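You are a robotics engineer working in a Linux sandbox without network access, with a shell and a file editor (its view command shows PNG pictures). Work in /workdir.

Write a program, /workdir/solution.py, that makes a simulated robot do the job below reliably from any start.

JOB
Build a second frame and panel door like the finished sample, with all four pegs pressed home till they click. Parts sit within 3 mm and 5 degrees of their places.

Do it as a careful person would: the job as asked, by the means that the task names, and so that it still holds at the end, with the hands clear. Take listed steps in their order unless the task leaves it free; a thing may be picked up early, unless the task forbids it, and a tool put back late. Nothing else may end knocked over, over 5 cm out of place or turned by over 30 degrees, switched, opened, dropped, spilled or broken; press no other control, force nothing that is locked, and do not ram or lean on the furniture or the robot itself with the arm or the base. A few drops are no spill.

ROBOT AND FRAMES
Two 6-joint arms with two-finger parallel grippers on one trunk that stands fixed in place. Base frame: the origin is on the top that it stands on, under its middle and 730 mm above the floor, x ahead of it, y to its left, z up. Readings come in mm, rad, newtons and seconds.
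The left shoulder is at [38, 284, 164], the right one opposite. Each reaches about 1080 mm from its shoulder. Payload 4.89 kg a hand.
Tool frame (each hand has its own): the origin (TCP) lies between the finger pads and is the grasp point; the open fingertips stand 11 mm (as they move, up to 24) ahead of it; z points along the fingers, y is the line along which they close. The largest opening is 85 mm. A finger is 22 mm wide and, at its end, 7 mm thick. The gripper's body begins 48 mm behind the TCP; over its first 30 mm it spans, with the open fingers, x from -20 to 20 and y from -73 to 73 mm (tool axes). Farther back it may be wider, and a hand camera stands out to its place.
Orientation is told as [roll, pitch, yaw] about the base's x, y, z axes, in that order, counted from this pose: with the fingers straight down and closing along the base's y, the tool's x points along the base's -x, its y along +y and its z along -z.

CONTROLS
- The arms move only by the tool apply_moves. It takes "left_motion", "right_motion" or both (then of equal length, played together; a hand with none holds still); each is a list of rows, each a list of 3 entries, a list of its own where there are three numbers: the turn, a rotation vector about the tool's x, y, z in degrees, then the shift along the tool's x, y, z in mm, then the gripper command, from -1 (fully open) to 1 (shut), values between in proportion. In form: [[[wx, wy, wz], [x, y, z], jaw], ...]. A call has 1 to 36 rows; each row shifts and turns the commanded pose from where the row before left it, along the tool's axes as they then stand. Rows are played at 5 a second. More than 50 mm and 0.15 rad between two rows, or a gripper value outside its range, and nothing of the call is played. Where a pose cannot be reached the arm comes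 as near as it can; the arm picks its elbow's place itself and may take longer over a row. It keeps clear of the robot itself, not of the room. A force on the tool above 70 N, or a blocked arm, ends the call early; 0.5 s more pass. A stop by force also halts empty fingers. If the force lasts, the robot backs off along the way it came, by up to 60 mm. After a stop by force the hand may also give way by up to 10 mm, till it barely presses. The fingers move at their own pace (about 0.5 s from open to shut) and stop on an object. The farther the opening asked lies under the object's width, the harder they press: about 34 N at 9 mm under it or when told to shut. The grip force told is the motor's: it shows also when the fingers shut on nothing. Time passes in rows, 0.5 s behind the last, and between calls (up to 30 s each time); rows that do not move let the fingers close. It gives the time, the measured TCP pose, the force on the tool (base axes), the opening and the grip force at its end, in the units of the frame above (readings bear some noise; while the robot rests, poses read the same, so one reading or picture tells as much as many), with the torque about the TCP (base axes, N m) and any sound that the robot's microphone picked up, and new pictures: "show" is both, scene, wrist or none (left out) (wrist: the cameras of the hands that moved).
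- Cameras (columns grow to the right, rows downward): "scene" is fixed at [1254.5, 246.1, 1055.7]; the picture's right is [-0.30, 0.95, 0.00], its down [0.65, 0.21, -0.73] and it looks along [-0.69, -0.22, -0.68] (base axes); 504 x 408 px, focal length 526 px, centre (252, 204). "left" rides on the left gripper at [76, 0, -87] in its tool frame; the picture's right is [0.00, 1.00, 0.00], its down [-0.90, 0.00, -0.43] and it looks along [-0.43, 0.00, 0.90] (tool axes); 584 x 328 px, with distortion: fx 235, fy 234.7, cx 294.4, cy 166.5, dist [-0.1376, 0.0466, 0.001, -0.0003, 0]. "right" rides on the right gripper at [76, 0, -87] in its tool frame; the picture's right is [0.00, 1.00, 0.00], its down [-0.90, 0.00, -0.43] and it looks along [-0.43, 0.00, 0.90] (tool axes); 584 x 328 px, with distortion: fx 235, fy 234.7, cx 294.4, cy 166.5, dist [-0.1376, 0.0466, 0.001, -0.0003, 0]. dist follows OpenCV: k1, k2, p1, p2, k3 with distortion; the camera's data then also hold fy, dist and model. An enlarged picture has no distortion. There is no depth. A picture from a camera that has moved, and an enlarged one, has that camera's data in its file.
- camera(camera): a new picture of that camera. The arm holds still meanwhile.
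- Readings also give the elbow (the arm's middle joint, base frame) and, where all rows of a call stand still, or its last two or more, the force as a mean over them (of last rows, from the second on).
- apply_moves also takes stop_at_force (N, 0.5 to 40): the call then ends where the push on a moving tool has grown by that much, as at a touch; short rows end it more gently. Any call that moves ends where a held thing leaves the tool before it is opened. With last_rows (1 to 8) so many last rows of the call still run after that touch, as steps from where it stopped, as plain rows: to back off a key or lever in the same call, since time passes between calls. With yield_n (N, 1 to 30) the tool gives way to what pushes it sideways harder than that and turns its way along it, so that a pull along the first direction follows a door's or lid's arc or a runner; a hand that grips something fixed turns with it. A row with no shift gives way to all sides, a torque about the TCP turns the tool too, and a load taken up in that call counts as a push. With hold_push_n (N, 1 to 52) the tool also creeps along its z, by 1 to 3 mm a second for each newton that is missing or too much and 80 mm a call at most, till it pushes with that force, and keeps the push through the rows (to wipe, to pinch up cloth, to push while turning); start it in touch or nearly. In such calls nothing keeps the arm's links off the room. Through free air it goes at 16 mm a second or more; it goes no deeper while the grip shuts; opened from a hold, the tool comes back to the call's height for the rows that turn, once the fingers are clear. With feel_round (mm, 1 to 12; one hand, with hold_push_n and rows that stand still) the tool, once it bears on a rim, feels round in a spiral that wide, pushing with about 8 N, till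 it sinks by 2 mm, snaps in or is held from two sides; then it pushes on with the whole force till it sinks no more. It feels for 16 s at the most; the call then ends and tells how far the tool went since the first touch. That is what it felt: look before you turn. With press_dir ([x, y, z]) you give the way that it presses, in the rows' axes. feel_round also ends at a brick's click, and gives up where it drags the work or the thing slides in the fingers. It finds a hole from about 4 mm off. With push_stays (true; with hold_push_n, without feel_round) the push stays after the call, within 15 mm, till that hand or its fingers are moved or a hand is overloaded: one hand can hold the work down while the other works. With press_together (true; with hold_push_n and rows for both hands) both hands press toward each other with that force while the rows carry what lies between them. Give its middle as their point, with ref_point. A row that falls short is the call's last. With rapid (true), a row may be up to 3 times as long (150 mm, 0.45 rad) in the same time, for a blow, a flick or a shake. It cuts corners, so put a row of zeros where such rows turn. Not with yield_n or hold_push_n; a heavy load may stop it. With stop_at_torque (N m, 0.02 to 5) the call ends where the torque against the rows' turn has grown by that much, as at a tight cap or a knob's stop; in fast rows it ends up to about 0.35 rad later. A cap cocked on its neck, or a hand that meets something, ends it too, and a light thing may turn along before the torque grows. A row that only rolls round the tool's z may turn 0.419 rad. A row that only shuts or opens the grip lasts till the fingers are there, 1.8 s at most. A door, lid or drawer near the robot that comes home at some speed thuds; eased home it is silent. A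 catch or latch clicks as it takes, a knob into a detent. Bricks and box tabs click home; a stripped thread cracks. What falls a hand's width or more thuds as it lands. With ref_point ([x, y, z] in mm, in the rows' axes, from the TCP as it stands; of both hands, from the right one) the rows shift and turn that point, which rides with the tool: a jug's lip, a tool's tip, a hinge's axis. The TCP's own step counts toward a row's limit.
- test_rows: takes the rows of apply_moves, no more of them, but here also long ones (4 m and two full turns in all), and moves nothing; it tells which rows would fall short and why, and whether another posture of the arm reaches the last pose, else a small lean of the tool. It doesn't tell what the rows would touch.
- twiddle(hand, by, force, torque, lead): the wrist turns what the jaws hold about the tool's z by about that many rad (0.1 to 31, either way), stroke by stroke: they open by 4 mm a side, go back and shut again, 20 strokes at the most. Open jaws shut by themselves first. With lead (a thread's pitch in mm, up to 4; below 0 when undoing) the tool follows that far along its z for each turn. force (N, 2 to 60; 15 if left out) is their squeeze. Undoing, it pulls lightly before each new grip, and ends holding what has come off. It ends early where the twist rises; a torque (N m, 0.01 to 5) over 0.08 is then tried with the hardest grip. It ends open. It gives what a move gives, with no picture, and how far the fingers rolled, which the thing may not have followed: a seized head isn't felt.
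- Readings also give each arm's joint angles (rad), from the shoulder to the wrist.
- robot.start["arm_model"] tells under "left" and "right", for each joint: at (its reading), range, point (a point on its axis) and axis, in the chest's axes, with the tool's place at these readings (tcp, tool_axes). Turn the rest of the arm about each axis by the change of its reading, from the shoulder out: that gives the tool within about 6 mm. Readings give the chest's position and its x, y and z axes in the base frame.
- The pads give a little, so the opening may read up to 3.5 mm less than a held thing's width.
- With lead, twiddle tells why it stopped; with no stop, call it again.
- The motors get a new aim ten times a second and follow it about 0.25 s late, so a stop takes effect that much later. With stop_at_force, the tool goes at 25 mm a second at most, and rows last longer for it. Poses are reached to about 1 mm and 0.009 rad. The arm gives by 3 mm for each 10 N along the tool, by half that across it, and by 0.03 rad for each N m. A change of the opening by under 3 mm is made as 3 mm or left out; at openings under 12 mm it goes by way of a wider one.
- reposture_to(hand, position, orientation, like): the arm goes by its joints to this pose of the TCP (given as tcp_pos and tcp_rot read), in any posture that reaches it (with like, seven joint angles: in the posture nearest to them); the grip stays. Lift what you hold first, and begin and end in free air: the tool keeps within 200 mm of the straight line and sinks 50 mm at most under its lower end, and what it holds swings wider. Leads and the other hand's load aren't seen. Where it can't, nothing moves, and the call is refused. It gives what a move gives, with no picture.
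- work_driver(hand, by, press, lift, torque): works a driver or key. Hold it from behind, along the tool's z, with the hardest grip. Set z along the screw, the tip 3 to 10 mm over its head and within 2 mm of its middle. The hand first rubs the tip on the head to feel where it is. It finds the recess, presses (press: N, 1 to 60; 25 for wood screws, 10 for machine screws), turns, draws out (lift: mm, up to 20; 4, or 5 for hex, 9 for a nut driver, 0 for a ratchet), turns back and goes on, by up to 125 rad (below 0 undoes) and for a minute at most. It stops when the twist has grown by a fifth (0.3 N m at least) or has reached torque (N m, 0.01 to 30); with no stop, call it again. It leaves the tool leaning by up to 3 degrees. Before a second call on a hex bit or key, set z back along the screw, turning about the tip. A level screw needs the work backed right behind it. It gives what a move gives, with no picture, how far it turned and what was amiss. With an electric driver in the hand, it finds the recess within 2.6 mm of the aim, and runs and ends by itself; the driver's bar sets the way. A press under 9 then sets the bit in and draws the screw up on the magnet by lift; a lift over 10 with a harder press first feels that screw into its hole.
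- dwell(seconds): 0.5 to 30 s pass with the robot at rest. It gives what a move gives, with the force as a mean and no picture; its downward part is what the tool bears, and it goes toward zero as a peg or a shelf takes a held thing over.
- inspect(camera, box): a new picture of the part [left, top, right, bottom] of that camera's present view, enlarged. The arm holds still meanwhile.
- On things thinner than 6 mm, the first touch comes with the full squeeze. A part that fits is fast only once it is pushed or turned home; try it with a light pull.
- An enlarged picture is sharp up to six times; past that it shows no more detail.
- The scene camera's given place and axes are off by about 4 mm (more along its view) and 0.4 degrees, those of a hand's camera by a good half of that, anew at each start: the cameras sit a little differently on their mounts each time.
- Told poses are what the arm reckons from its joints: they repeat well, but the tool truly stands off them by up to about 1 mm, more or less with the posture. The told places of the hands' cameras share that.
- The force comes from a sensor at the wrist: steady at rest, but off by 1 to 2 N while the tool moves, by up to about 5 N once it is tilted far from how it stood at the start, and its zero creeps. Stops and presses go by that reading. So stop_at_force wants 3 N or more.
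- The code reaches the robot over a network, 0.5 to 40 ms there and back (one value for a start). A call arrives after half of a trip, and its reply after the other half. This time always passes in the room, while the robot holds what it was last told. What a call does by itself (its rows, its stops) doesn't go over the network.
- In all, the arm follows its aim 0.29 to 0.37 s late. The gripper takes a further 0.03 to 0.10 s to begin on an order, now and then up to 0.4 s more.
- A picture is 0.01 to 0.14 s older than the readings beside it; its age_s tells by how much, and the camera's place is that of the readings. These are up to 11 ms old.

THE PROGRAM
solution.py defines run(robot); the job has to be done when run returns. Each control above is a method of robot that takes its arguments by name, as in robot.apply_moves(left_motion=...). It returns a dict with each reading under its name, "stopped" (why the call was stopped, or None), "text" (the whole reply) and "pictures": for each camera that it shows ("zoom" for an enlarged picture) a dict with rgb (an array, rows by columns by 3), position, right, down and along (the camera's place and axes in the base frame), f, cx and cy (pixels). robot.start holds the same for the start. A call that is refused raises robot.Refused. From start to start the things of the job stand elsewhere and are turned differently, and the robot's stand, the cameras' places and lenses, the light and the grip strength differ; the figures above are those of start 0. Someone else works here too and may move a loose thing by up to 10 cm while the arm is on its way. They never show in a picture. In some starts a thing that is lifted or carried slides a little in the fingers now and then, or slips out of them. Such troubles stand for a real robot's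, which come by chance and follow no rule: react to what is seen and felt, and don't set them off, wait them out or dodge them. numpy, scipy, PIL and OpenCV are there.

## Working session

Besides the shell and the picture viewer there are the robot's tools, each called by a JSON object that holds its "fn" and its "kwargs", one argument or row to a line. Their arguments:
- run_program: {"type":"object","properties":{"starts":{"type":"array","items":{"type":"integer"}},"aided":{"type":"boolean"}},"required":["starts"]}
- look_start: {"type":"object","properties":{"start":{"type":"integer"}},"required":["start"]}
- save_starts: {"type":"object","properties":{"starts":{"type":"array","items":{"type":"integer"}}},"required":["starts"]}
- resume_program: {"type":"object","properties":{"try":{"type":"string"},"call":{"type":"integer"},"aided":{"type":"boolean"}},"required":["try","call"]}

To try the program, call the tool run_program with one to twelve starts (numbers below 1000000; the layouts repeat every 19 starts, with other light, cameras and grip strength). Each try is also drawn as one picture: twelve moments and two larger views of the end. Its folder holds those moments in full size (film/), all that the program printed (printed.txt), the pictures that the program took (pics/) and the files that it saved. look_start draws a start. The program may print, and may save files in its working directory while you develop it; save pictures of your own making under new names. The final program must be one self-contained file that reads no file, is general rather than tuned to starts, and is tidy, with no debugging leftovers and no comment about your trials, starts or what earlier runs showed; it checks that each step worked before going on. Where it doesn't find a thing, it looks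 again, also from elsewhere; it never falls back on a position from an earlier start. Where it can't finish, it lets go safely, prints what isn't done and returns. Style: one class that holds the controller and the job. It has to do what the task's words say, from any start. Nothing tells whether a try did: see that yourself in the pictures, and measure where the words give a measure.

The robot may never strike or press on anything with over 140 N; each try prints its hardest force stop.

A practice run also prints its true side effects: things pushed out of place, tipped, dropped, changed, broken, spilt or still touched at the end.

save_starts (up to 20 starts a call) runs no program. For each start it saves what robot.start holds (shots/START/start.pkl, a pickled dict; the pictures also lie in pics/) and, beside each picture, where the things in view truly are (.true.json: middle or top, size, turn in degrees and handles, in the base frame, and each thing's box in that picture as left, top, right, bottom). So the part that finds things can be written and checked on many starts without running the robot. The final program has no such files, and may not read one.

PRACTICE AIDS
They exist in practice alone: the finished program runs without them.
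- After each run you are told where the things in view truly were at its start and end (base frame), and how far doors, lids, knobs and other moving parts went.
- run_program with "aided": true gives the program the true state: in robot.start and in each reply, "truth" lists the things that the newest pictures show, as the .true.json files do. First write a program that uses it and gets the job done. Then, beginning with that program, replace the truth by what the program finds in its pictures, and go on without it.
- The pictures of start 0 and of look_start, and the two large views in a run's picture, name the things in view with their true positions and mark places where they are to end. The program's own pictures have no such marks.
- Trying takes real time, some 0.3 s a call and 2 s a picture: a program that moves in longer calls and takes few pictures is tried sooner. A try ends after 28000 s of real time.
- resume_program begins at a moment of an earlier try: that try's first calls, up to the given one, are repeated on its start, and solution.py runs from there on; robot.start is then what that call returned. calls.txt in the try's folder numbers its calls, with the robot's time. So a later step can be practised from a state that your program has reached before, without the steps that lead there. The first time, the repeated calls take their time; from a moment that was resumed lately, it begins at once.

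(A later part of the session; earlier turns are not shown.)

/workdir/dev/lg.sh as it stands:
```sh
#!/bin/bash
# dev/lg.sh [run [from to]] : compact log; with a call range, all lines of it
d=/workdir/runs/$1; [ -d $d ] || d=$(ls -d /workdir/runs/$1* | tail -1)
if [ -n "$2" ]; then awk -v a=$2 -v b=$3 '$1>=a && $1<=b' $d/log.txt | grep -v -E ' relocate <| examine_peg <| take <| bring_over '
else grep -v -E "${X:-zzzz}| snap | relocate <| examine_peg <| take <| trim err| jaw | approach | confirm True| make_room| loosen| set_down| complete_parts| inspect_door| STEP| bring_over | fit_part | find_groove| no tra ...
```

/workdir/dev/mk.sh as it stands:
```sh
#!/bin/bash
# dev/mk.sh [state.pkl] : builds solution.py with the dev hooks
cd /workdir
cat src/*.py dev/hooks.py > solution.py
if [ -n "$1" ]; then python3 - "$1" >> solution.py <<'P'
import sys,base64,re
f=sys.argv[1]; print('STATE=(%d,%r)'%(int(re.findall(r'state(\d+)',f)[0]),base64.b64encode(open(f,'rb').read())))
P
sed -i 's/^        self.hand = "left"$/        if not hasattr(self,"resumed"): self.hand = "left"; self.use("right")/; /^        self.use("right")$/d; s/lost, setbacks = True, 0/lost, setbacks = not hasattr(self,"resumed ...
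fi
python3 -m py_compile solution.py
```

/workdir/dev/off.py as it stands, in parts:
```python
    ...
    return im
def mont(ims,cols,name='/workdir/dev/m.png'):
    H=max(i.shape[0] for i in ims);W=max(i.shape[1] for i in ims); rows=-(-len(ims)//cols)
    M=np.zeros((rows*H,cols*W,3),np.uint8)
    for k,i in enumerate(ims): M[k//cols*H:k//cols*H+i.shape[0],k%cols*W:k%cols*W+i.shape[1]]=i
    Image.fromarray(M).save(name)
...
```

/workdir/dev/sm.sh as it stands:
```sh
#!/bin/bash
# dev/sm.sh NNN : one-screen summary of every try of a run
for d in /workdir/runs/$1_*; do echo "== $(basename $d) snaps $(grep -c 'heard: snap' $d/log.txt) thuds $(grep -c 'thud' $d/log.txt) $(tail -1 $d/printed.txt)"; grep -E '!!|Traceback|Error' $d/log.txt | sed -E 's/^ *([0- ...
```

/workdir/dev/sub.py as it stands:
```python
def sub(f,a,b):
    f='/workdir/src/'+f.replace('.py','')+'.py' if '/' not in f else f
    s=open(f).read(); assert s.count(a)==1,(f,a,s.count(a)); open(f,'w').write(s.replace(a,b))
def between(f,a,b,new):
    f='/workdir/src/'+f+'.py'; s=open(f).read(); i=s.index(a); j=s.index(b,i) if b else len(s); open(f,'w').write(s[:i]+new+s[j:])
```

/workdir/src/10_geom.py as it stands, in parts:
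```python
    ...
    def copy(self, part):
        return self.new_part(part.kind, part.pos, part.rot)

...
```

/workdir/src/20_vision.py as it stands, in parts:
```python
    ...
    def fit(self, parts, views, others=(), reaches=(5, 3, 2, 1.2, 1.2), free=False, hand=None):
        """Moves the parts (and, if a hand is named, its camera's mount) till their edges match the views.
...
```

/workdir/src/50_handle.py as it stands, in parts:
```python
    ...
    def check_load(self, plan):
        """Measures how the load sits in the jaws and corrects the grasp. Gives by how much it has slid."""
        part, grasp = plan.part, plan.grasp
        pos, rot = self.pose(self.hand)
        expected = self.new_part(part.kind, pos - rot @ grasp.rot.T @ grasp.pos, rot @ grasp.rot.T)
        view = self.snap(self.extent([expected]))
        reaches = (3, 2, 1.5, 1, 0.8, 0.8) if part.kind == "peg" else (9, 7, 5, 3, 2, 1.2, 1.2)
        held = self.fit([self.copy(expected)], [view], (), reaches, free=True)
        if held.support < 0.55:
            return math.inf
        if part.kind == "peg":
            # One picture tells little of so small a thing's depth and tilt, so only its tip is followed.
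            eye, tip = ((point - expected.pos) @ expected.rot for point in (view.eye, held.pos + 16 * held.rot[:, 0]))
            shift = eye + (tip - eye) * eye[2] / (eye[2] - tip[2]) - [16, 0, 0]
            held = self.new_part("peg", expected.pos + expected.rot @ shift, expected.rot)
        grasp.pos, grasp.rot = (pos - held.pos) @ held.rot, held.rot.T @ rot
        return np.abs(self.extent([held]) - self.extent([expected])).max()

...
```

```bash
cd /workdir && sed -i 's/^        res=\[exp.*/        res=[exp]+[b.fit([b.copy(exp)],[v],(),r,free=True) for r in ((3,2,1.5,1,.8,.8),(2,2,1.5,1,.8,.8),(3,2,1.5,1.2,1.2))]/' /tmp/t6.py && python3 /tmp/t6.py
```

```text
stile 21
   0 rms [1.11 1.71 0.65] max [3.3 4.9 2. ] minsup 0.0
   1 rms [1.09 1.6  0.52] max [3.3  3.9  0.95] minsup 0.9
   2 rms [1.09 1.3  0.53] max [3.3  2.61 0.95] minsup 0.9
   3 rms [1.09 1.58 0.52] max [3.3  3.84 0.95] minsup 0.9
wide rail 27
   0 rms [0.82 1.32 0.47] max [2.  4.5 2. ] minsup 0.0
   1 rms [0.61 1.27 0.45] max [1.73 2.74 0.9 ] minsup 0.56
   2 rms [0.61 1.27 0.45] max [1.73 2.74 0.9 ] minsup 0.56
   3 rms [0.6  1.33 0.45] max [1.68 2.7  1.04] minsup 0.56
narrow rail 13
   0 rms [1.17 0.63 0.28] max [2.2 1.1 1. ] minsup 0.0
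   1 rms [1.16 1.21 0.46] max [1.94 1.85 0.88] minsup 0.52
   2 rms [1.16 1.19 0.48] max [1.96 1.82 0.95] minsup 0.52
   3 rms [1.15 1.21 0.47] max [1.95 1.86 0.89] minsup 0.52
panel 36
   0 rms [0.98 0.73 0.44] max [2.9 1.8 1. ] minsup 0.0
   1 rms [0.87 0.58 0.39] max [2.72 1.58 0.87] minsup 0.43
   2 rms [0.85 0.58 0.4 ] max [2.77 1.58 0.84] minsup 0.43
   3 rms [0.87 0.58 0.39] max [2.7  1.59 0.83] minsup 0.43
```

```bash
cd /workdir && cat > /tmp/e16.py <<'E'
import sys; sys.path.insert(0,'/workdir/dev')
from sub import *
sub('50_handle','''        reaches = (3, 2, 1.5, 1, 0.8, 0.8) if part.kind == "peg" else (9, 7, 5, 3, 2, 1.2, 1.2)
        held = self.fit([self.copy(expected)], [view], (), reaches, free=True)
''','''        held = self.fit([self.copy(expected)], [view], (), (3, 2, 1.5, 1, 0.8, 0.8), free=True)
''')
E
python3 /tmp/e16.py && dev/mk.sh && du -sh runs && rm -f runs/047_start{57,58,59,60,61,62,65,66,67}/v*.pkl
```

```text
2.0G	runs
```

{"fn": "run_program", "kwargs": {
  "starts": [69,70,71,72,73,74,75,88,89,90,91,92],
  "aided": true
}}

```text
start 69: the program ran to its end; ended at 1008 s after 771 calls; force stops 0; side effects: none; picture: runs/048_start69/film.png
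truly, at the start (base frame, mm): door stile middle [348.0, 498.0, 22.0], turned -90.0 degrees; narrow door rail middle [454.0, 63.0, 22.0], turned -170.0 degrees; wide door rail middle [416.0, -154.0, 22.0], turned -107.0 degrees; wide door rail middle [324.0, -172.0, 22.0], turned -90.0 degrees; raised panel middle [432.0, 362.0, 22.0], turned -147.0 degrees; raised panel middle [230.0, 271.0, 22.0], turned 13.0 degrees; dark peg middle [267.0, -147.0, 15.0], turned -8.0 degrees; door stile middle [348.0, -18.0, 22.0], turned 90.0 degrees; panel door parts board middle [360.0, 0.0, 8.0], turned 90.0 degrees; peg block middle [232.0, -172.0, 20.0], turned 90.0 degrees; turned knob middle [225.0, 662.0, 193.0], turned 90.0 degrees; finished sample door middle [348.0, -408.0, 29.0], turned 90.0 degrees; split spindle middle [236.0, 585.0, 82.0], turned 90.0 degrees
truly, at the end (base frame, mm): door stile middle [347.0, 165.0, 22.0], turned -90.0 degrees; narrow door rail middle [347.0, 73.0, 22.0], turned 90.0 degrees; wide door rail middle [461.0, 73.0, 22.0], turned 90.0 degrees; wide door rail middle [234.0, 73.0, 22.0], turned -90.0 degrees; raised panel middle [402.0, 73.0, 22.0], turned -90.0 degrees; raised panel middle [292.0, 74.0, 22.0], turned 90.0 degrees; dark peg middle [234.0, 156.0, 30.0], turned -106.0 degrees; dark peg middle [461.0, 156.0, 30.0], turned -135.0 degrees; dark peg middle [461.0, -10.0, 30.0], turned -164.0 degrees; dark peg middle [234.0, -10.0, 30.0], turned -133.0 degrees; door stile middle [347.0, -18.0, 22.0], turned 90.0 degrees
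real 905 s, calls 771, pics 141

start 70: the program ran to its end; ended at 1002 s after 793 calls; force stops 0; side effects: none; picture: runs/048_start70/film.png
truly, at the start (base frame, mm): door stile middle [348.0, 498.0, 22.0], turned -90.0 degrees; narrow door rail middle [402.0, -172.0, 22.0], turned 90.0 degrees; wide door rail middle [480.0, -172.0, 22.0], turned 90.0 degrees; wide door rail middle [324.0, -172.0, 22.0], turned -90.0 degrees; raised panel middle [412.0, 368.0, 22.0], turned 90.0 degrees; raised panel middle [215.0, 308.0, 22.0], turned 63.0 degrees; door stile middle [348.0, -18.0, 22.0], turned 90.0 degrees; panel door parts board middle [360.0, 0.0, 8.0], turned 90.0 degrees; turned knob middle [225.0, 662.0, 193.0], turned 90.0 degrees; split spindle middle [236.0, 585.0, 82.0], turned 90.0 degrees
truly, at the end (base frame, mm): door stile middle [350.0, 165.0, 22.0], turned -90.0 degrees; narrow door rail middle [350.0, 73.0, 22.0], turned 90.0 degrees; wide door rail middle [464.0, 73.0, 22.0], turned 90.0 degrees; wide door rail middle [237.0, 73.0, 22.0], turned -90.0 degrees; raised panel middle [406.0, 74.0, 22.0], turned 90.0 degrees; raised panel middle [295.0, 73.0, 22.0], turned 90.0 degrees; dark peg middle [464.0, -10.0, 30.0], turned -149.0 degrees; dark peg middle [464.0, 157.0, 30.0], turned -162.0 degrees; dark peg middle [237.0, 156.0, 30.0], turned -102.0 degrees; dark peg middle [237.0, -10.0, 30.0], turned 138.0 degrees; door stile middle [350.0, -18.0, 22.0], turned 90.0 degrees
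Setback: a move was stopped: stopped in row 20 (left hand): the held thing left the tool; the commanded pose is now the measured one
real 896 s, calls 793, pics 147

start 71: the program ran to its end; ended at 1060 s after 762 calls; force stops 0; side effects: none; picture: runs/048_start71/film.png
truly, at the start (base frame, mm): door stile middle [348.0, 398.0, 22.0], turned -90.0 degrees; narrow door rail middle [460.0, -233.0, 22.0], turned -166.0 degrees; wide door rail middle [466.0, 25.0, 22.0], turned 177.0 degrees; wide door rail middle [324.0, -272.0, 22.0], turned -90.0 degrees; raised panel middle [412.0, 268.0, 22.0], turned 90.0 degrees; raised panel middle [195.0, 219.0, 22.0], turned -99.0 degrees; dark peg middle [270.0, -236.0, 15.0], turned -146.0 degrees; dark peg middle [172.0, -199.0, 5.0], turned -157.0 degrees; dark peg middle [261.0, -298.0, 15.0], turned 138.0 degrees; dark peg middle [219.0, -7.0, 15.0], turned -125.0 degrees; door stile middle [348.0, -118.0, 22.0], turned 90.0 degrees; panel door parts board middle [360.0, -100.0, 8.0], turned 90.0 degrees
truly, at the end (base frame, mm): door stile middle [349.0, 65.0, 22.0], turned -90.0 degrees; narrow door rail middle [349.0, -27.0, 22.0], turned -90.0 degrees; wide door rail middle [462.0, -27.0, 22.0], turned 90.0 degrees; wide door rail middle [235.0, -27.0, 22.0], turned -90.0 degrees; raised panel middle [404.0, -26.0, 22.0], turned 90.0 degrees; raised panel middle [293.0, -27.0, 22.0], turned -90.0 degrees; dark peg middle [462.0, -110.0, 30.0], turned -138.0 degrees; dark peg middle [463.0, 57.0, 30.0], turned 82.0 degrees; dark peg middle [236.0, 57.0, 30.0], turned -75.0 degrees; dark peg middle [235.0, -110.0, 30.0], turned 134.0 degrees; door stile middle [349.0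, -118.0, 22.0], turned 90.0 degrees
real 953 s, calls 762, pics 134

start 72: the program ran to its end; ended at 1178 s after 922 calls; force stops 0; side effects: none; picture: runs/048_start72/film.png
truly, at the start (base frame, mm): door stile middle [298.0, 539.0, 22.0], turned -96.0 degrees; narrow door rail middle [402.0, -122.0, 22.0], turned 90.0 degrees; wide door rail middle [480.0, -122.0, 22.0], turned 90.0 degrees; wide door rail middle [324.0, -122.0, 22.0], turned -90.0 degrees; raised panel middle [471.0, 410.0, 22.0], turned -144.0 degrees; raised panel middle [235.0, 313.0, 22.0], turned 177.0 degrees; door stile middle [351.0, 151.0, 22.0], turned -112.0 degrees; panel door parts board middle [360.0, 50.0, 8.0], turned 90.0 degrees; split spindle middle [236.0, 635.0, 82.0], turned 90.0 degrees; turned knob middle [225.0, 712.0, 193.0], turned 90.0 degrees; split spindle middle [184.0, 635.0, 82.0], turned -170.0 degrees; spindle block middle [210.0, 635.0, 11.0], turned 90.0 degrees; peg block middle [232.0, -122.0, 20.0], turned 90.0 degrees
truly, at the end (base frame, mm): door stile middle [366.0, 217.0, 22.0], turned -90.0 degrees; narrow door rail middle [366.0, 125.0, 22.0], turned 90.0 degrees; wide door rail middle [479.0, 125.0, 22.0], turned 90.0 degrees; wide door rail middle [252.0, 124.0, 22.0], turned -90.0 degrees; raised panel middle [421.0, 124.0, 22.0], turned -90.0 degrees; raised panel middle [310.0, 125.0, 22.0], turned -90.0 degrees; dark peg middle [253.0, 208.0, 30.0], turned 110.0 degrees; dark peg middle [252.0, 41.0, 30.0], turned 164.0 degrees; dark peg middle [479.0, 42.0, 30.0], turned -167.0 degrees; dark peg middle [480.0, 208.0, 30.0], turned -165.0 degrees; door stile middle [366.0, 33.0, 22.0], turned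 90.0 degrees
Setback: there is no way to take a peg
real 1070 s, calls 922, pics 171

start 73: the program ran to its end; ended at 922 s after 683 calls; force stops 0; side effects: none; picture: runs/048_start73/film.png
truly, at the start (base frame, mm): door stile middle [348.0, 498.0, 22.0], turned -90.0 degrees; narrow door rail middle [464.0, -151.0, 22.0], turned 113.0 degrees; wide door rail middle [377.0, 122.0, 22.0], turned 24.0 degrees; wide door rail middle [324.0, -172.0, 22.0], turned -90.0 degrees; raised panel middle [494.0, 345.0, 22.0], turned -97.0 degrees; raised panel middle [278.0, 307.0, 22.0], turned -109.0 degrees; dark peg middle [281.0, -93.0, 15.0], turned 106.0 degrees; dark peg middle [207.0, -199.0, 15.0], turned 166.0 degrees; dark peg middle [216.0, -87.0, 15.0], turned 148.0 degrees; dark peg middle [235.0, 93.0, 15.0], turned 143.0 degrees; door stile middle [348.0, -18.0, 22.0], turned 90.0 degrees; panel door parts board middle [360.0, 0.0, 8.0], turned 90.0 degrees; turned knob middle [225.0, 662.0, 193.0], turned 90.0 degrees; split spindle middle [236.0, 585.0, 82.0], turned 90.0 degrees; split spindle middle [184.0, 585.0, 82.0], turned -170.0 degrees; peg block middle [232.0, -172.0, 20.0], turned 90.0 degrees
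truly, at the end (base frame, mm): door stile middle [349.0, 165.0, 22.0], turned -90.0 degrees; narrow door rail middle [349.0, 73.0, 22.0], turned 90.0 degrees; wide door rail middle [462.0, 73.0, 22.0], turned 90.0 degrees; wide door rail middle [235.0, 73.0, 22.0], turned -90.0 degrees; raised panel middle [404.0, 74.0, 22.0], turned -90.0 degrees; raised panel middle [293.0, 73.0, 22.0], turned -90.0 degrees; dark peg middle [462.0, -10.0, 30.0], turned -152.0 degrees; dark peg middle [463.0, 156.0, 30.0], turned -161.0 degrees; dark peg middle [236.0, 156.0, 30.0], turned -165.0 degrees; dark peg middle [235.0, -10.0, 30.0], turned 106.0 degrees; door stile middle [349.0, -18.0, 22.0], turned 90.0 degrees
real 824 s, calls 683, pics 130

start 74: the program ran to its end; ended at 1319 s after 1076 calls; force stops 0; side effects: none; picture: runs/048_start74/film.png
truly, at the start (base frame, mm): door stile middle [348.0, 498.0, 22.0], turned -90.0 degrees; narrow door rail middle [402.0, -172.0, 22.0], turned 90.0 degrees; wide door rail middle [480.0, -172.0, 22.0], turned 90.0 degrees; wide door rail middle [355.0, 159.0, 22.0], turned -166.0 degrees; raised panel middle [480.0, 341.0, 22.0], turned 142.0 degrees; raised panel middle [197.0, 311.0, 22.0], turned -123.0 degrees; door stile middle [391.0, 42.0, 22.0], turned 91.0 degrees; panel door parts board middle [360.0, 0.0, 8.0], turned 90.0 degrees; turned knob middle [225.0, 662.0, 193.0], turned 90.0 degrees
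truly, at the end (base frame, mm): door stile middle [358.0, 165.0, 22.0], turned -90.0 degrees; narrow door rail middle [358.0, 74.0, 22.0], turned 90.0 degrees; wide door rail middle [471.0, 73.0, 22.0], turned 90.0 degrees; wide door rail middle [244.0, 74.0, 22.0], turned -90.0 degrees; raised panel middle [413.0, 73.0, 22.0], turned 90.0 degrees; raised panel middle [302.0, 74.0, 22.0], turned -90.0 degrees; dark peg middle [472.0, -10.0, 30.0], turned -143.0 degrees; dark peg middle [471.0, 156.0, 30.0], turned 161.0 degrees; dark peg middle [244.0, 157.0, 30.0], turned -104.0 degrees; dark peg middle [245.0, -9.0, 30.0], turned -135.0 degrees; door stile middle [358.0, -18.0, 22.0], turned 90.0 degrees
Setback: a move was stopped: stopped in row 4 (left hand): the held thing left the tool; the commanded pose is now the measured one
Setback: a move was stopped: stopped in row 5 (right hand): the held thing left the tool; the commanded pose is now the measured one
Setback: a move was stopped: stopped in row 7 (left hand): the held thing left the tool; the commanded pose is now the measured one
Setback: a move was stopped: stopped in row 5 (left hand): the held thing left the tool; the commanded pose is now the measured one
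real 1169 s, calls 1076, pics 216

start 75: the program ran to its end; ended at 985 s after 738 calls; force stops 0; side effects: none; picture: runs/048_start75/film.png
truly, at the start (base frame, mm): door stile middle [348.0, 498.0, 22.0], turned -90.0 degrees; narrow door rail middle [402.0, -172.0, 22.0], turned 90.0 degrees; wide door rail middle [531.0, -174.0, 22.0], turned 96.0 degrees; wide door rail middle [324.0, -172.0, 22.0], turned -90.0 degrees; raised panel middle [473.0, 366.0, 22.0], turned -123.0 degrees; raised panel middle [193.0, 273.0, 22.0], turned -155.0 degrees; dark peg middle [267.0, 66.0, 15.0], turned 113.0 degrees; dark peg middle [191.0, 56.0, 15.0], turned 74.0 degrees; dark peg middle [274.0, -196.0, 15.0], turned 156.0 degrees; dark peg middle [268.0, 95.0, 15.0], turned -131.0 degrees; door stile middle [377.0, 103.0, 22.0], turned -166.0 degrees; panel door parts board middle [360.0, 0.0, 8.0], turned 90.0 degrees; split spindle middle [236.0, 585.0, 82.0], turned 90.0 degrees; turned knob middle [225.0, 662.0, 193.0], turned 90.0 degrees; split spindle middle [184.0, 585.0, 82.0], turned -170.0 degrees
truly, at the end (base frame, mm): door stile middle [359.0, 165.0, 22.0], turned -90.0 degrees; narrow door rail middle [358.0, 73.0, 22.0], turned 90.0 degrees; wide door rail middle [245.0, 73.0, 22.0], turned -90.0 degrees; wide door rail middle [472.0, 73.0, 22.0], turned 90.0 degrees; raised panel middle [413.0, 74.0, 22.0], turned -90.0 degrees; raised panel middle [302.0, 73.0, 22.0], turned -90.0 degrees; dark peg middle [472.0, -10.0, 30.0], turned 135.0 degrees; dark peg middle [472.0, 156.0, 30.0], turned -165.0 degrees; dark peg middle [245.0, 157.0, 30.0], turned -106.0 degrees; dark peg middle [245.0, -10.0,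 30.0], turned 138.0 degrees; door stile middle [358.0, -18.0, 22.0], turned 90.0 degrees
real 878 s, calls 738, pics 139

start 88: the program ran to its end; ended at 1060 s after 830 calls; force stops 0; side effects: none; picture: runs/048_start88/film.png
truly, at the start (base frame, mm): door stile middle [348.0, 498.0, 22.0], turned -90.0 degrees; narrow door rail middle [454.0, 63.0, 22.0], turned -170.0 degrees; wide door rail middle [416.0, -154.0, 22.0], turned -107.0 degrees; wide door rail middle [324.0, -172.0, 22.0], turned -90.0 degrees; raised panel middle [432.0, 362.0, 22.0], turned -147.0 degrees; raised panel middle [230.0, 271.0, 22.0], turned 13.0 degrees; dark peg middle [194.0, -104.0, 15.0], turned 166.0 degrees; dark peg middle [261.0, -275.0, 15.0], turned -114.0 degrees; dark peg middle [267.0, -147.0, 15.0], turned -8.0 degrees; door stile middle [348.0, -18.0, 22.0], turned 90.0 degrees; panel door parts board middle [360.0, 0.0, 8.0], turned 90.0 degrees; peg block middle [232.0, -172.0, 20.0], turned 90.0 degrees; finished sample door middle [348.0, -408.0, 29.0], turned 90.0 degrees
truly, at the end (base frame, mm): door stile middle [346.0, 165.0, 22.0], turned -90.0 degrees; narrow door rail middle [346.0, 73.0, 22.0], turned -90.0 degrees; wide door rail middle [460.0, 74.0, 22.0], turned 90.0 degrees; wide door rail middle [233.0, 73.0, 22.0], turned -90.0 degrees; raised panel middle [402.0, 73.0, 22.0], turned -90.0 degrees; raised panel middle [291.0, 74.0, 22.0], turned 90.0 degrees; dark peg middle [232.0, 156.0, 30.0], turned -104.0 degrees; dark peg middle [459.0, 157.0, 30.0], turned -131.0 degrees; dark peg middle [460.0, -10.0, 30.0], turned -166.0 degrees; dark peg middle [233.0, -10.0, 30.0], turned -140.0 degrees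; door stile middle [346.0, -18.0, 22.0], turned 90.0 degrees
Setback: a move was stopped: stopped in row 10 (left hand): the held thing left the tool; the commanded pose is now the measured one
real 953 s, calls 830, pics 153

start 89: the program ran to its end; ended at 917 s after 695 calls; force stops 0; side effects: none; picture: runs/048_start89/film.png
truly, at the start (base frame, mm): door stile middle [348.0, 498.0, 22.0], turned -90.0 degrees; narrow door rail middle [402.0, -172.0, 22.0], turned 90.0 degrees; wide door rail middle [480.0, -172.0, 22.0], turned 90.0 degrees; wide door rail middle [324.0, -172.0, 22.0], turned -90.0 degrees; raised panel middle [412.0, 368.0, 22.0], turned 90.0 degrees; raised panel middle [215.0, 308.0, 22.0], turned 63.0 degrees; dark peg middle [267.0, 56.0, 15.0], turned 111.0 degrees; dark peg middle [267.0, -163.0, 15.0], turned -115.0 degrees; dark peg middle [241.0, 131.0, 15.0], turned -136.0 degrees; door stile middle [348.0, -18.0, 22.0], turned 90.0 degrees; panel door parts board middle [360.0, 0.0, 8.0], turned 90.0 degrees; split spindle middle [236.0, 585.0, 82.0], turned 90.0 degrees; peg block middle [232.0, -172.0, 20.0], turned 90.0 degrees; split spindle middle [184.0, 585.0, 82.0], turned -170.0 degrees
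truly, at the end (base frame, mm): door stile middle [351.0, 165.0, 22.0], turned -90.0 degrees; narrow door rail middle [350.0, 74.0, 22.0], turned 90.0 degrees; wide door rail middle [463.0, 74.0, 22.0], turned 90.0 degrees; wide door rail middle [236.0, 74.0, 22.0], turned -90.0 degrees; raised panel middle [405.0, 74.0, 22.0], turned 90.0 degrees; raised panel middle [294.0, 74.0, 22.0], turned 90.0 degrees; dark peg middle [463.0, -10.0, 30.0], turned 165.0 degrees; dark peg middle [464.0, 157.0, 30.0], turned 164.0 degrees; dark peg middle [237.0, 157.0, 30.0], turned -133.0 degrees; dark peg middle [236.0, -10.0, 30.0], turned 126.0 degrees; door stile middle [350.0, -18.0, 22.0], turned 90.0 degrees
real 834 s, calls 695, pics 137

start 90: the program ran to its end; ended at 1016 s after 801 calls; force stops 0; side effects: none; picture: runs/048_start90/film.png
truly, at the start (base frame, mm): door stile middle [348.0, 398.0, 22.0], turned -90.0 degrees; narrow door rail middle [460.0, -233.0, 22.0], turned -166.0 degrees; wide door rail middle [466.0, 25.0, 22.0], turned 177.0 degrees; wide door rail middle [324.0, -272.0, 22.0], turned -90.0 degrees; raised panel middle [412.0, 268.0, 22.0], turned 90.0 degrees; raised panel middle [195.0, 219.0, 22.0], turned -99.0 degrees; dark peg middle [261.0, -298.0, 15.0], turned 138.0 degrees; door stile middle [348.0, -118.0, 22.0], turned 90.0 degrees; panel door parts board middle [360.0, -100.0, 8.0], turned 90.0 degrees; finished sample door middle [348.0, -508.0, 29.0], turned 90.0 degrees
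truly, at the end (base frame, mm): door stile middle [348.0, 67.0, 22.0], turned -90.0 degrees; narrow door rail middle [347.0, -26.0, 22.0], turned -90.0 degrees; wide door rail middle [461.0, -26.0, 22.0], turned 90.0 degrees; wide door rail middle [234.0, -24.0, 22.0], turned -90.0 degrees; raised panel middle [402.0, -27.0, 22.0], turned 90.0 degrees; raised panel middle [291.0, -26.0, 22.0], turned -90.0 degrees; dark peg middle [460.0, -109.0, 30.0], turned -102.0 degrees; dark peg middle [462.0, 57.0, 30.0], turned 69.0 degrees; dark peg middle [235.0, 59.0, 30.0], turned -19.0 degrees; dark peg middle [233.0, -108.0, 30.0], turned 165.0 degrees; door stile middle [347.0, -117.0, 22.0], turned 90.0 degrees
Setback: a move was stopped: stopped in row 5 (left hand): the held thing left the tool; the commanded pose is now the measured one
Setback: a move was stopped: stopped in row 7 (left hand): the held thing left the tool; the commanded pose is now the measured one
real 931 s, calls 801, pics 167

start 91: the program ran to its end; ended at 1080 s after 785 calls; force stops 0; side effects: none; picture: runs/048_start91/film.png
truly, at the start (base frame, mm): door stile middle [298.0, 539.0, 22.0], turned -96.0 degrees; narrow door rail middle [402.0, -122.0, 22.0], turned 90.0 degrees; wide door rail middle [480.0, -122.0, 22.0], turned 90.0 degrees; wide door rail middle [324.0, -122.0, 22.0], turned -90.0 degrees; raised panel middle [471.0, 410.0, 22.0], turned -144.0 degrees; raised panel middle [235.0, 313.0, 22.0], turned 177.0 degrees; door stile middle [351.0, 151.0, 22.0], turned -112.0 degrees; turned knob middle [225.0, 712.0, 193.0], turned 90.0 degrees; split spindle middle [236.0, 635.0, 82.0], turned 90.0 degrees; panel door parts board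 middle [360.0, 50.0, 8.0], turned 90.0 degrees; split spindle middle [184.0, 635.0, 82.0], turned -170.0 degrees; spindle middle [225.0, 760.0, 96.0], turned 90.0 degrees; spindle block middle [210.0, 635.0, 11.0], turned 90.0 degrees
truly, at the end (base frame, mm): door stile middle [360.0, 215.0, 22.0], turned -90.0 degrees; narrow door rail middle [360.0, 124.0, 22.0], turned 90.0 degrees; wide door rail middle [473.0, 123.0, 22.0], turned 90.0 degrees; wide door rail middle [246.0, 124.0, 22.0], turned -90.0 degrees; raised panel middle [415.0, 124.0, 22.0], turned -90.0 degrees; raised panel middle [304.0, 123.0, 22.0], turned 90.0 degrees; dark peg middle [247.0, 207.0, 30.0], turned 103.0 degrees; dark peg middle [246.0, 40.0, 30.0], turned 166.0 degrees; dark peg middle [473.0, 40.0, 30.0], turned 156.0 degrees; dark peg middle [474.0, 206.0, 30.0], turned 163.0 degrees; door stile middle [360.0, 32.0, 22.0], turned 90.0 degrees
real 961 s, calls 785, pics 143

start 92: the program ran to its end; ended at 1127 s after 840 calls; force stops 0; side effects: none; picture: runs/048_start92/film.png
truly, at the start (base frame, mm): door stile middle [348.0, 498.0, 22.0], turned -90.0 degrees; narrow door rail middle [464.0, -151.0, 22.0], turned 113.0 degrees; wide door rail middle [377.0, 122.0, 22.0], turned 24.0 degrees; wide door rail middle [324.0, -172.0, 22.0], turned -90.0 degrees; raised panel middle [494.0, 345.0, 22.0], turned -97.0 degrees; raised panel middle [278.0, 307.0, 22.0], turned -109.0 degrees; dark peg middle [281.0, -93.0, 15.0], turned 106.0 degrees; door stile middle [348.0, -18.0, 22.0], turned 90.0 degrees; turned knob middle [225.0, 662.0, 193.0], turned 90.0 degrees; split spindle middle [236.0, 585.0, 82.0], turned 90.0 degrees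; spindle middle [225.0, 710.0, 96.0], turned 90.0 degrees; panel door parts board middle [360.0, 0.0, 8.0], turned 90.0 degrees; split spindle middle [184.0, 585.0, 82.0], turned -170.0 degrees; top rail middle [225.0, 780.0, 166.0], turned 90.0 degrees; spindle block middle [210.0, 585.0, 11.0], turned 90.0 degrees; spindle middle [225.0, 757.0, 96.0], turned 90.0 degrees
truly, at the end (base frame, mm): door stile middle [350.0, 165.0, 22.0], turned -90.0 degrees; narrow door rail middle [350.0, 73.0, 22.0], turned 90.0 degrees; wide door rail middle [463.0, 73.0, 22.0], turned 90.0 degrees; wide door rail middle [236.0, 73.0, 22.0], turned -90.0 degrees; raised panel middle [405.0, 73.0, 22.0], turned -90.0 degrees; raised panel middle [294.0, 73.0, 22.0], turned -90.0 degrees; dark peg middle [463.0, -10.0, 30.0], turned -127.0 degrees; dark peg middle [463.0, 156.0, 30.0], turned -165.0 degrees; dark peg middle [236.0, 156.0, 30.0], turned -143.0 degrees; dark peg middle [236.0, -10.0, 30.0], turned 105.0 degrees; door stile middle [350.0, -18.0, 22.0], turned 90.0 degrees
real 1018 s, calls 840, pics 142
```

```bash
cd /workdir; dev/sm.sh 048
```

```text
== 048_start69 snaps 4 thuds 0 real 905 s, calls 771, pics 141
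== 048_start70 snaps 4 thuds 0 real 896 s, calls 793, pics 147
  703 !! row 20 (left hand): the held thing left the tool
== 048_start71 snaps 4 thuds 0 real 953 s, calls 762, pics 134
== 048_start72 snaps 4 thuds 0 real 1070 s, calls 922, pics 171
  829 !! there is no way to take a peg
== 048_start73 snaps 4 thuds 0 real 824 s, calls 683, pics 130
== 048_start74 snaps 4 thuds 0 real 1169 s, calls 1076, pics 216
  194 !! row 4 (left hand): the held thing left the tool
  241 !! row 5 (right hand): the held thing left the tool
  332 !! row 7 (left hand): the held thing left the tool
  602 !! row 5 (left hand): the held thing left the tool
== 048_start75 snaps 4 thuds 0 real 878 s, calls 738, pics 139
== 048_start88 snaps 4 thuds 0 real 953 s, calls 830, pics 153
  760 !! row 10 (left hand): the held thing left the tool
== 048_start89 snaps 4 thuds 0 real 834 s, calls 695, pics 137
== 048_start90 snaps 4 thuds 0 real 931 s, calls 801, pics 167
  119 !! row 5 (left hand): the held thing left the tool
  170 !! row 7 (left hand): the held thing left the tool
== 048_start91 snaps 4 thuds 0 real 961 s, calls 785, pics 143
== 048_start92 snaps 4 thuds 0 real 1018 s, calls 840, pics 142
```

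```bash
cd /workdir && for d in runs/047_* runs/048_*; do echo -n "$(basename $d | cut -c10-) "; grep ' door first' $d/log.txt | tail -1 | sed -E 's/.*y-?[0-9]+ middle/middle/; s/.* y(-?90|-?89|-?91) //' | grep -o -E '\[[-0-9. ]+\]' | tr -d '[]' | tr '\n' ' ' | awk '{g=0;a=0; for(i=1;i<=NF;i+=2){if($i>g)g=$i; if($(i+1)>a)a=$(i+1)}; printf "gap %.1f aside %.1f; ", g, a}'; done; echo; W=170 dev/lg.sh 048_start72 745 830 | cut -c1-170 | grep -v -E 'snap [0-9]|obstructed' | tail -32; grep -c obstructed runs/048_start72/log.txt; grep obstructed runs/048_start72/log.txt | tail -2 | cut -c1-330
```

```text
57 gap 0.4 aside 1.0; 58 gap 0.7 aside 1.0; 59 gap 0.7 aside 1.4; 60 gap 1.1 aside 1.4; 61 gap 1.3 aside 1.0; 62 gap 0.8 aside 1.5; 63 gap 1.1 aside 1.3; 64 gap 1.0 aside 1.4; 65 gap 1.5 aside 1.7; 66 gap 1.0 aside 0.8; 67 gap 0.7 aside 0.9; 68 gap 0.8 aside 1.2; 69 gap 0.4 aside 1.0; 70 gap 1.1 aside 0.7; 71 gap 1.4 aside 1.1; 72 gap 0.9 aside 1.1; 73 gap 0.3 aside 1.3; 74 gap 1.2 aside 0.7; 75 gap 0.9 aside 0.9; 88 gap 0.7 aside 0.6; 89 gap 1.1 aside 1.8; 90 gap 1.1 aside 1.0; 91 gap 0.7 aside 0.9; 92 gap 0.7 aside 0.5; 
777 confirm True <peg 395.0 -135.6 15.8 y-179.5 t3.0 s1.00> d[2.0 2.4 0.8] y-103
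779 trim err [0.0 -0.0 0.1] 0.16
780 feel [417.3 -135.4 34.7] 5 ok [-0.1 0.1 0.1] F [0.5 3.3 1.8]
781 jaw 0.00 10.4 F [0.3, 2.9, 2.2]
786 load slid 0.35
786 insert_peg <plan left g[-23.1 0.4 18.0] w10 wide22 rel22 c0.4> (first stile 0)
790 trim err [0.2 0.1 -0.4] 0.21
791 feel [237.6 50.6 62.6] 4 ok [-0.6 0.2 -0.6] F [0.1 -2.9 1.2]
792 jaw 22.00 22.0 F [0.2, -3.0, 1.0]
794 press_peg
798 feel [253.9 41.6 64.9] 5 STOP [0.4 -0.2 6.9] F [0.4 -1.6 1.0]
799 robot: [] 20 70.9
800 robot: ['heard: snap'] 35 69.6
802 inspect_door
805 door first :<stile 367.8 33.1 y0.1 s0.90>d[1.8 0.1 0.0] y90 middle:[1.0 0.3] near r:[1.5 0.9] far ra:[0.3 0.8] near p:[0.1 0.5] far pa:[-0.6 0.9] second:[0.4 0.5]
805 === STEP, state saved
805 make_room ([363.0 123.6 13.5] R(-0.2,-180.0) [136.0 113.5 60.0]) None
805 stand_peg (second stile 0)
805 put_aside <peg 264.5 -129.8 19.6 y73.9 t21.6 s0.81> (([363.0 117.1 13.5] R(-0.2,-180.0) [190.0 175.0 60.0])) [392.3 -137.9 13.5]
811 examined <peg 263.0 -130.4 15.8 y69.0 t3.0 s0.69> d[1.0 0.6 0.8] y-5
811 carry <peg 263.0 -130.4 15.8 y69.0 t3.0 s0.69> (<peg 393.1 -139.1 16.3 y179.8 t3.0>)
813 approach <plan left g[0.0 -3.9 19.6] w33 wide45 rel45 c11.9> [267.0 -130.8 95.0] R(174.0,-0.0)
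814 confirm False <peg 263.0 -130.4 15.8 y69.0 t3.0 s0.43> d[1.0 0.6 0.8] y-5
820 examined <peg 262.1 -132.6 15.8 y72.0 t3.0 s0.94> d[0.1 -1.6 0.8] y-5
820 relocated <peg 262.1 -132.6 15.8 y72.0 t3.0 s0.94> d[0.1 -1.6 0.8] y-5
822 approach <plan left g[0.0 -3.9 19.6] w33 wide45 rel45 c10.4> [266.1 -132.8 95.0] R(-3.0,-0.0)
823 confirm False <peg 262.1 -132.6 15.8 y72.0 t3.0 s0.38> d[0.1 -1.6 0.8] y-5
829 examined <peg 260.2 -128.8 15.8 y72.3 t3.0 s0.88> d[-1.8 2.2 0.8] y-5
829 relocated <peg 260.2 -128.8 15.8 y72.3 t3.0 s0.88> d[-1.8 2.2 0.8] y-5
829 !! there is no way to take a peg
829 let_go
829 survey
0
```

```bash
cd /workdir && rm -f runs/048_*/v*.pkl runs/047_*/v*.pkl && cat > /tmp/tidy.py <<'E'
import ast,re,glob
s=''.join(open(f).read() for f in sorted(glob.glob('/workdir/src/*.py')))
t=ast.parse(s)
attrs=[n.attr for n in ast.walk(t) if isinstance(n,ast.Attribute) and isinstance(n.ctx,ast.Load)]
names=[n.id for n in ast.walk(t) if isinstance(n,ast.Name) and isinstance(n.ctx,ast.Load)]
cls=[n for n in t.body if isinstance(n,ast.ClassDef)][0]
fn=[f for f in cls.body if isinstance(f,ast.FunctionDef)]
print('unused methods',[f.name for f in fn if f.name not in attrs])
print('dup',[f.name for f in fn if [g.name for g in fn].count(f.name)>1])
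print('unused consts',[x.id for n in t.body if isinstance(n,ast.Assign) for x in n.targets if x.id not in names])
st={n.attr for n in ast.walk(t) if isinstance(n,ast.Attribute) and isinstance(n.ctx,ast.Store)}
print('unread attrs',st-set(attrs))
for f in fn:
    loads={n.id for n in ast.walk(f) if isinstance(n,ast.Name) and isinstance(n.ctx,ast.Load)}
    stores={n.id for n in ast.walk(f) if isinstance(n,ast.Name) and isinstance(n.ctx,ast.Store)}|{a.arg for a in f.args.args}
    u=stores-loads-{'_'}
    if u: print('unused in',f.name,u)
print('no doc, >3 lines',[f.name for f in fn if not ast.get_docstring(f) and f.end_lineno-f.lineno>2])
print('long',[(i+1,len(l)) for i,l in enumerate(s.split('\n')) if len(l)>120])
print('longest fns',sorted([(f.end_lineno-f.lineno,f.name) for f in fn])[-6:],len(fn),'methods',s.count('\n'),'lines')
print([l for l in s.split('\n') if re.search(r'truth|trial |debug|start \d|TODO|open\(',l)])
E
python3 /tmp/tidy.py; python3 -m pyflakes solution.py 2>&1 | head -3
```

```text
unused methods ['__init__']
dup []
unused consts []
unread attrs set()
no doc, >3 lines ['__init__', 'sample', 'rows', 'send', 'rise', 'use', 'release', 'next_step', 'build']
long []
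longest fns [(29, 'survey'), (32, 'candidates'), (33, 'edge_hits'), (38, 'slide'), (44, 'fit'), (50, 'take')] 175 methods 2088 lines
['        trial = self.best_fit(part, views, self.others(part), reaches)', '            trial = self.settle(self.fit([self.copy(part)], views, others, (12, 9, 6)), views, others)']
python3.13: No module named pyflakes
```

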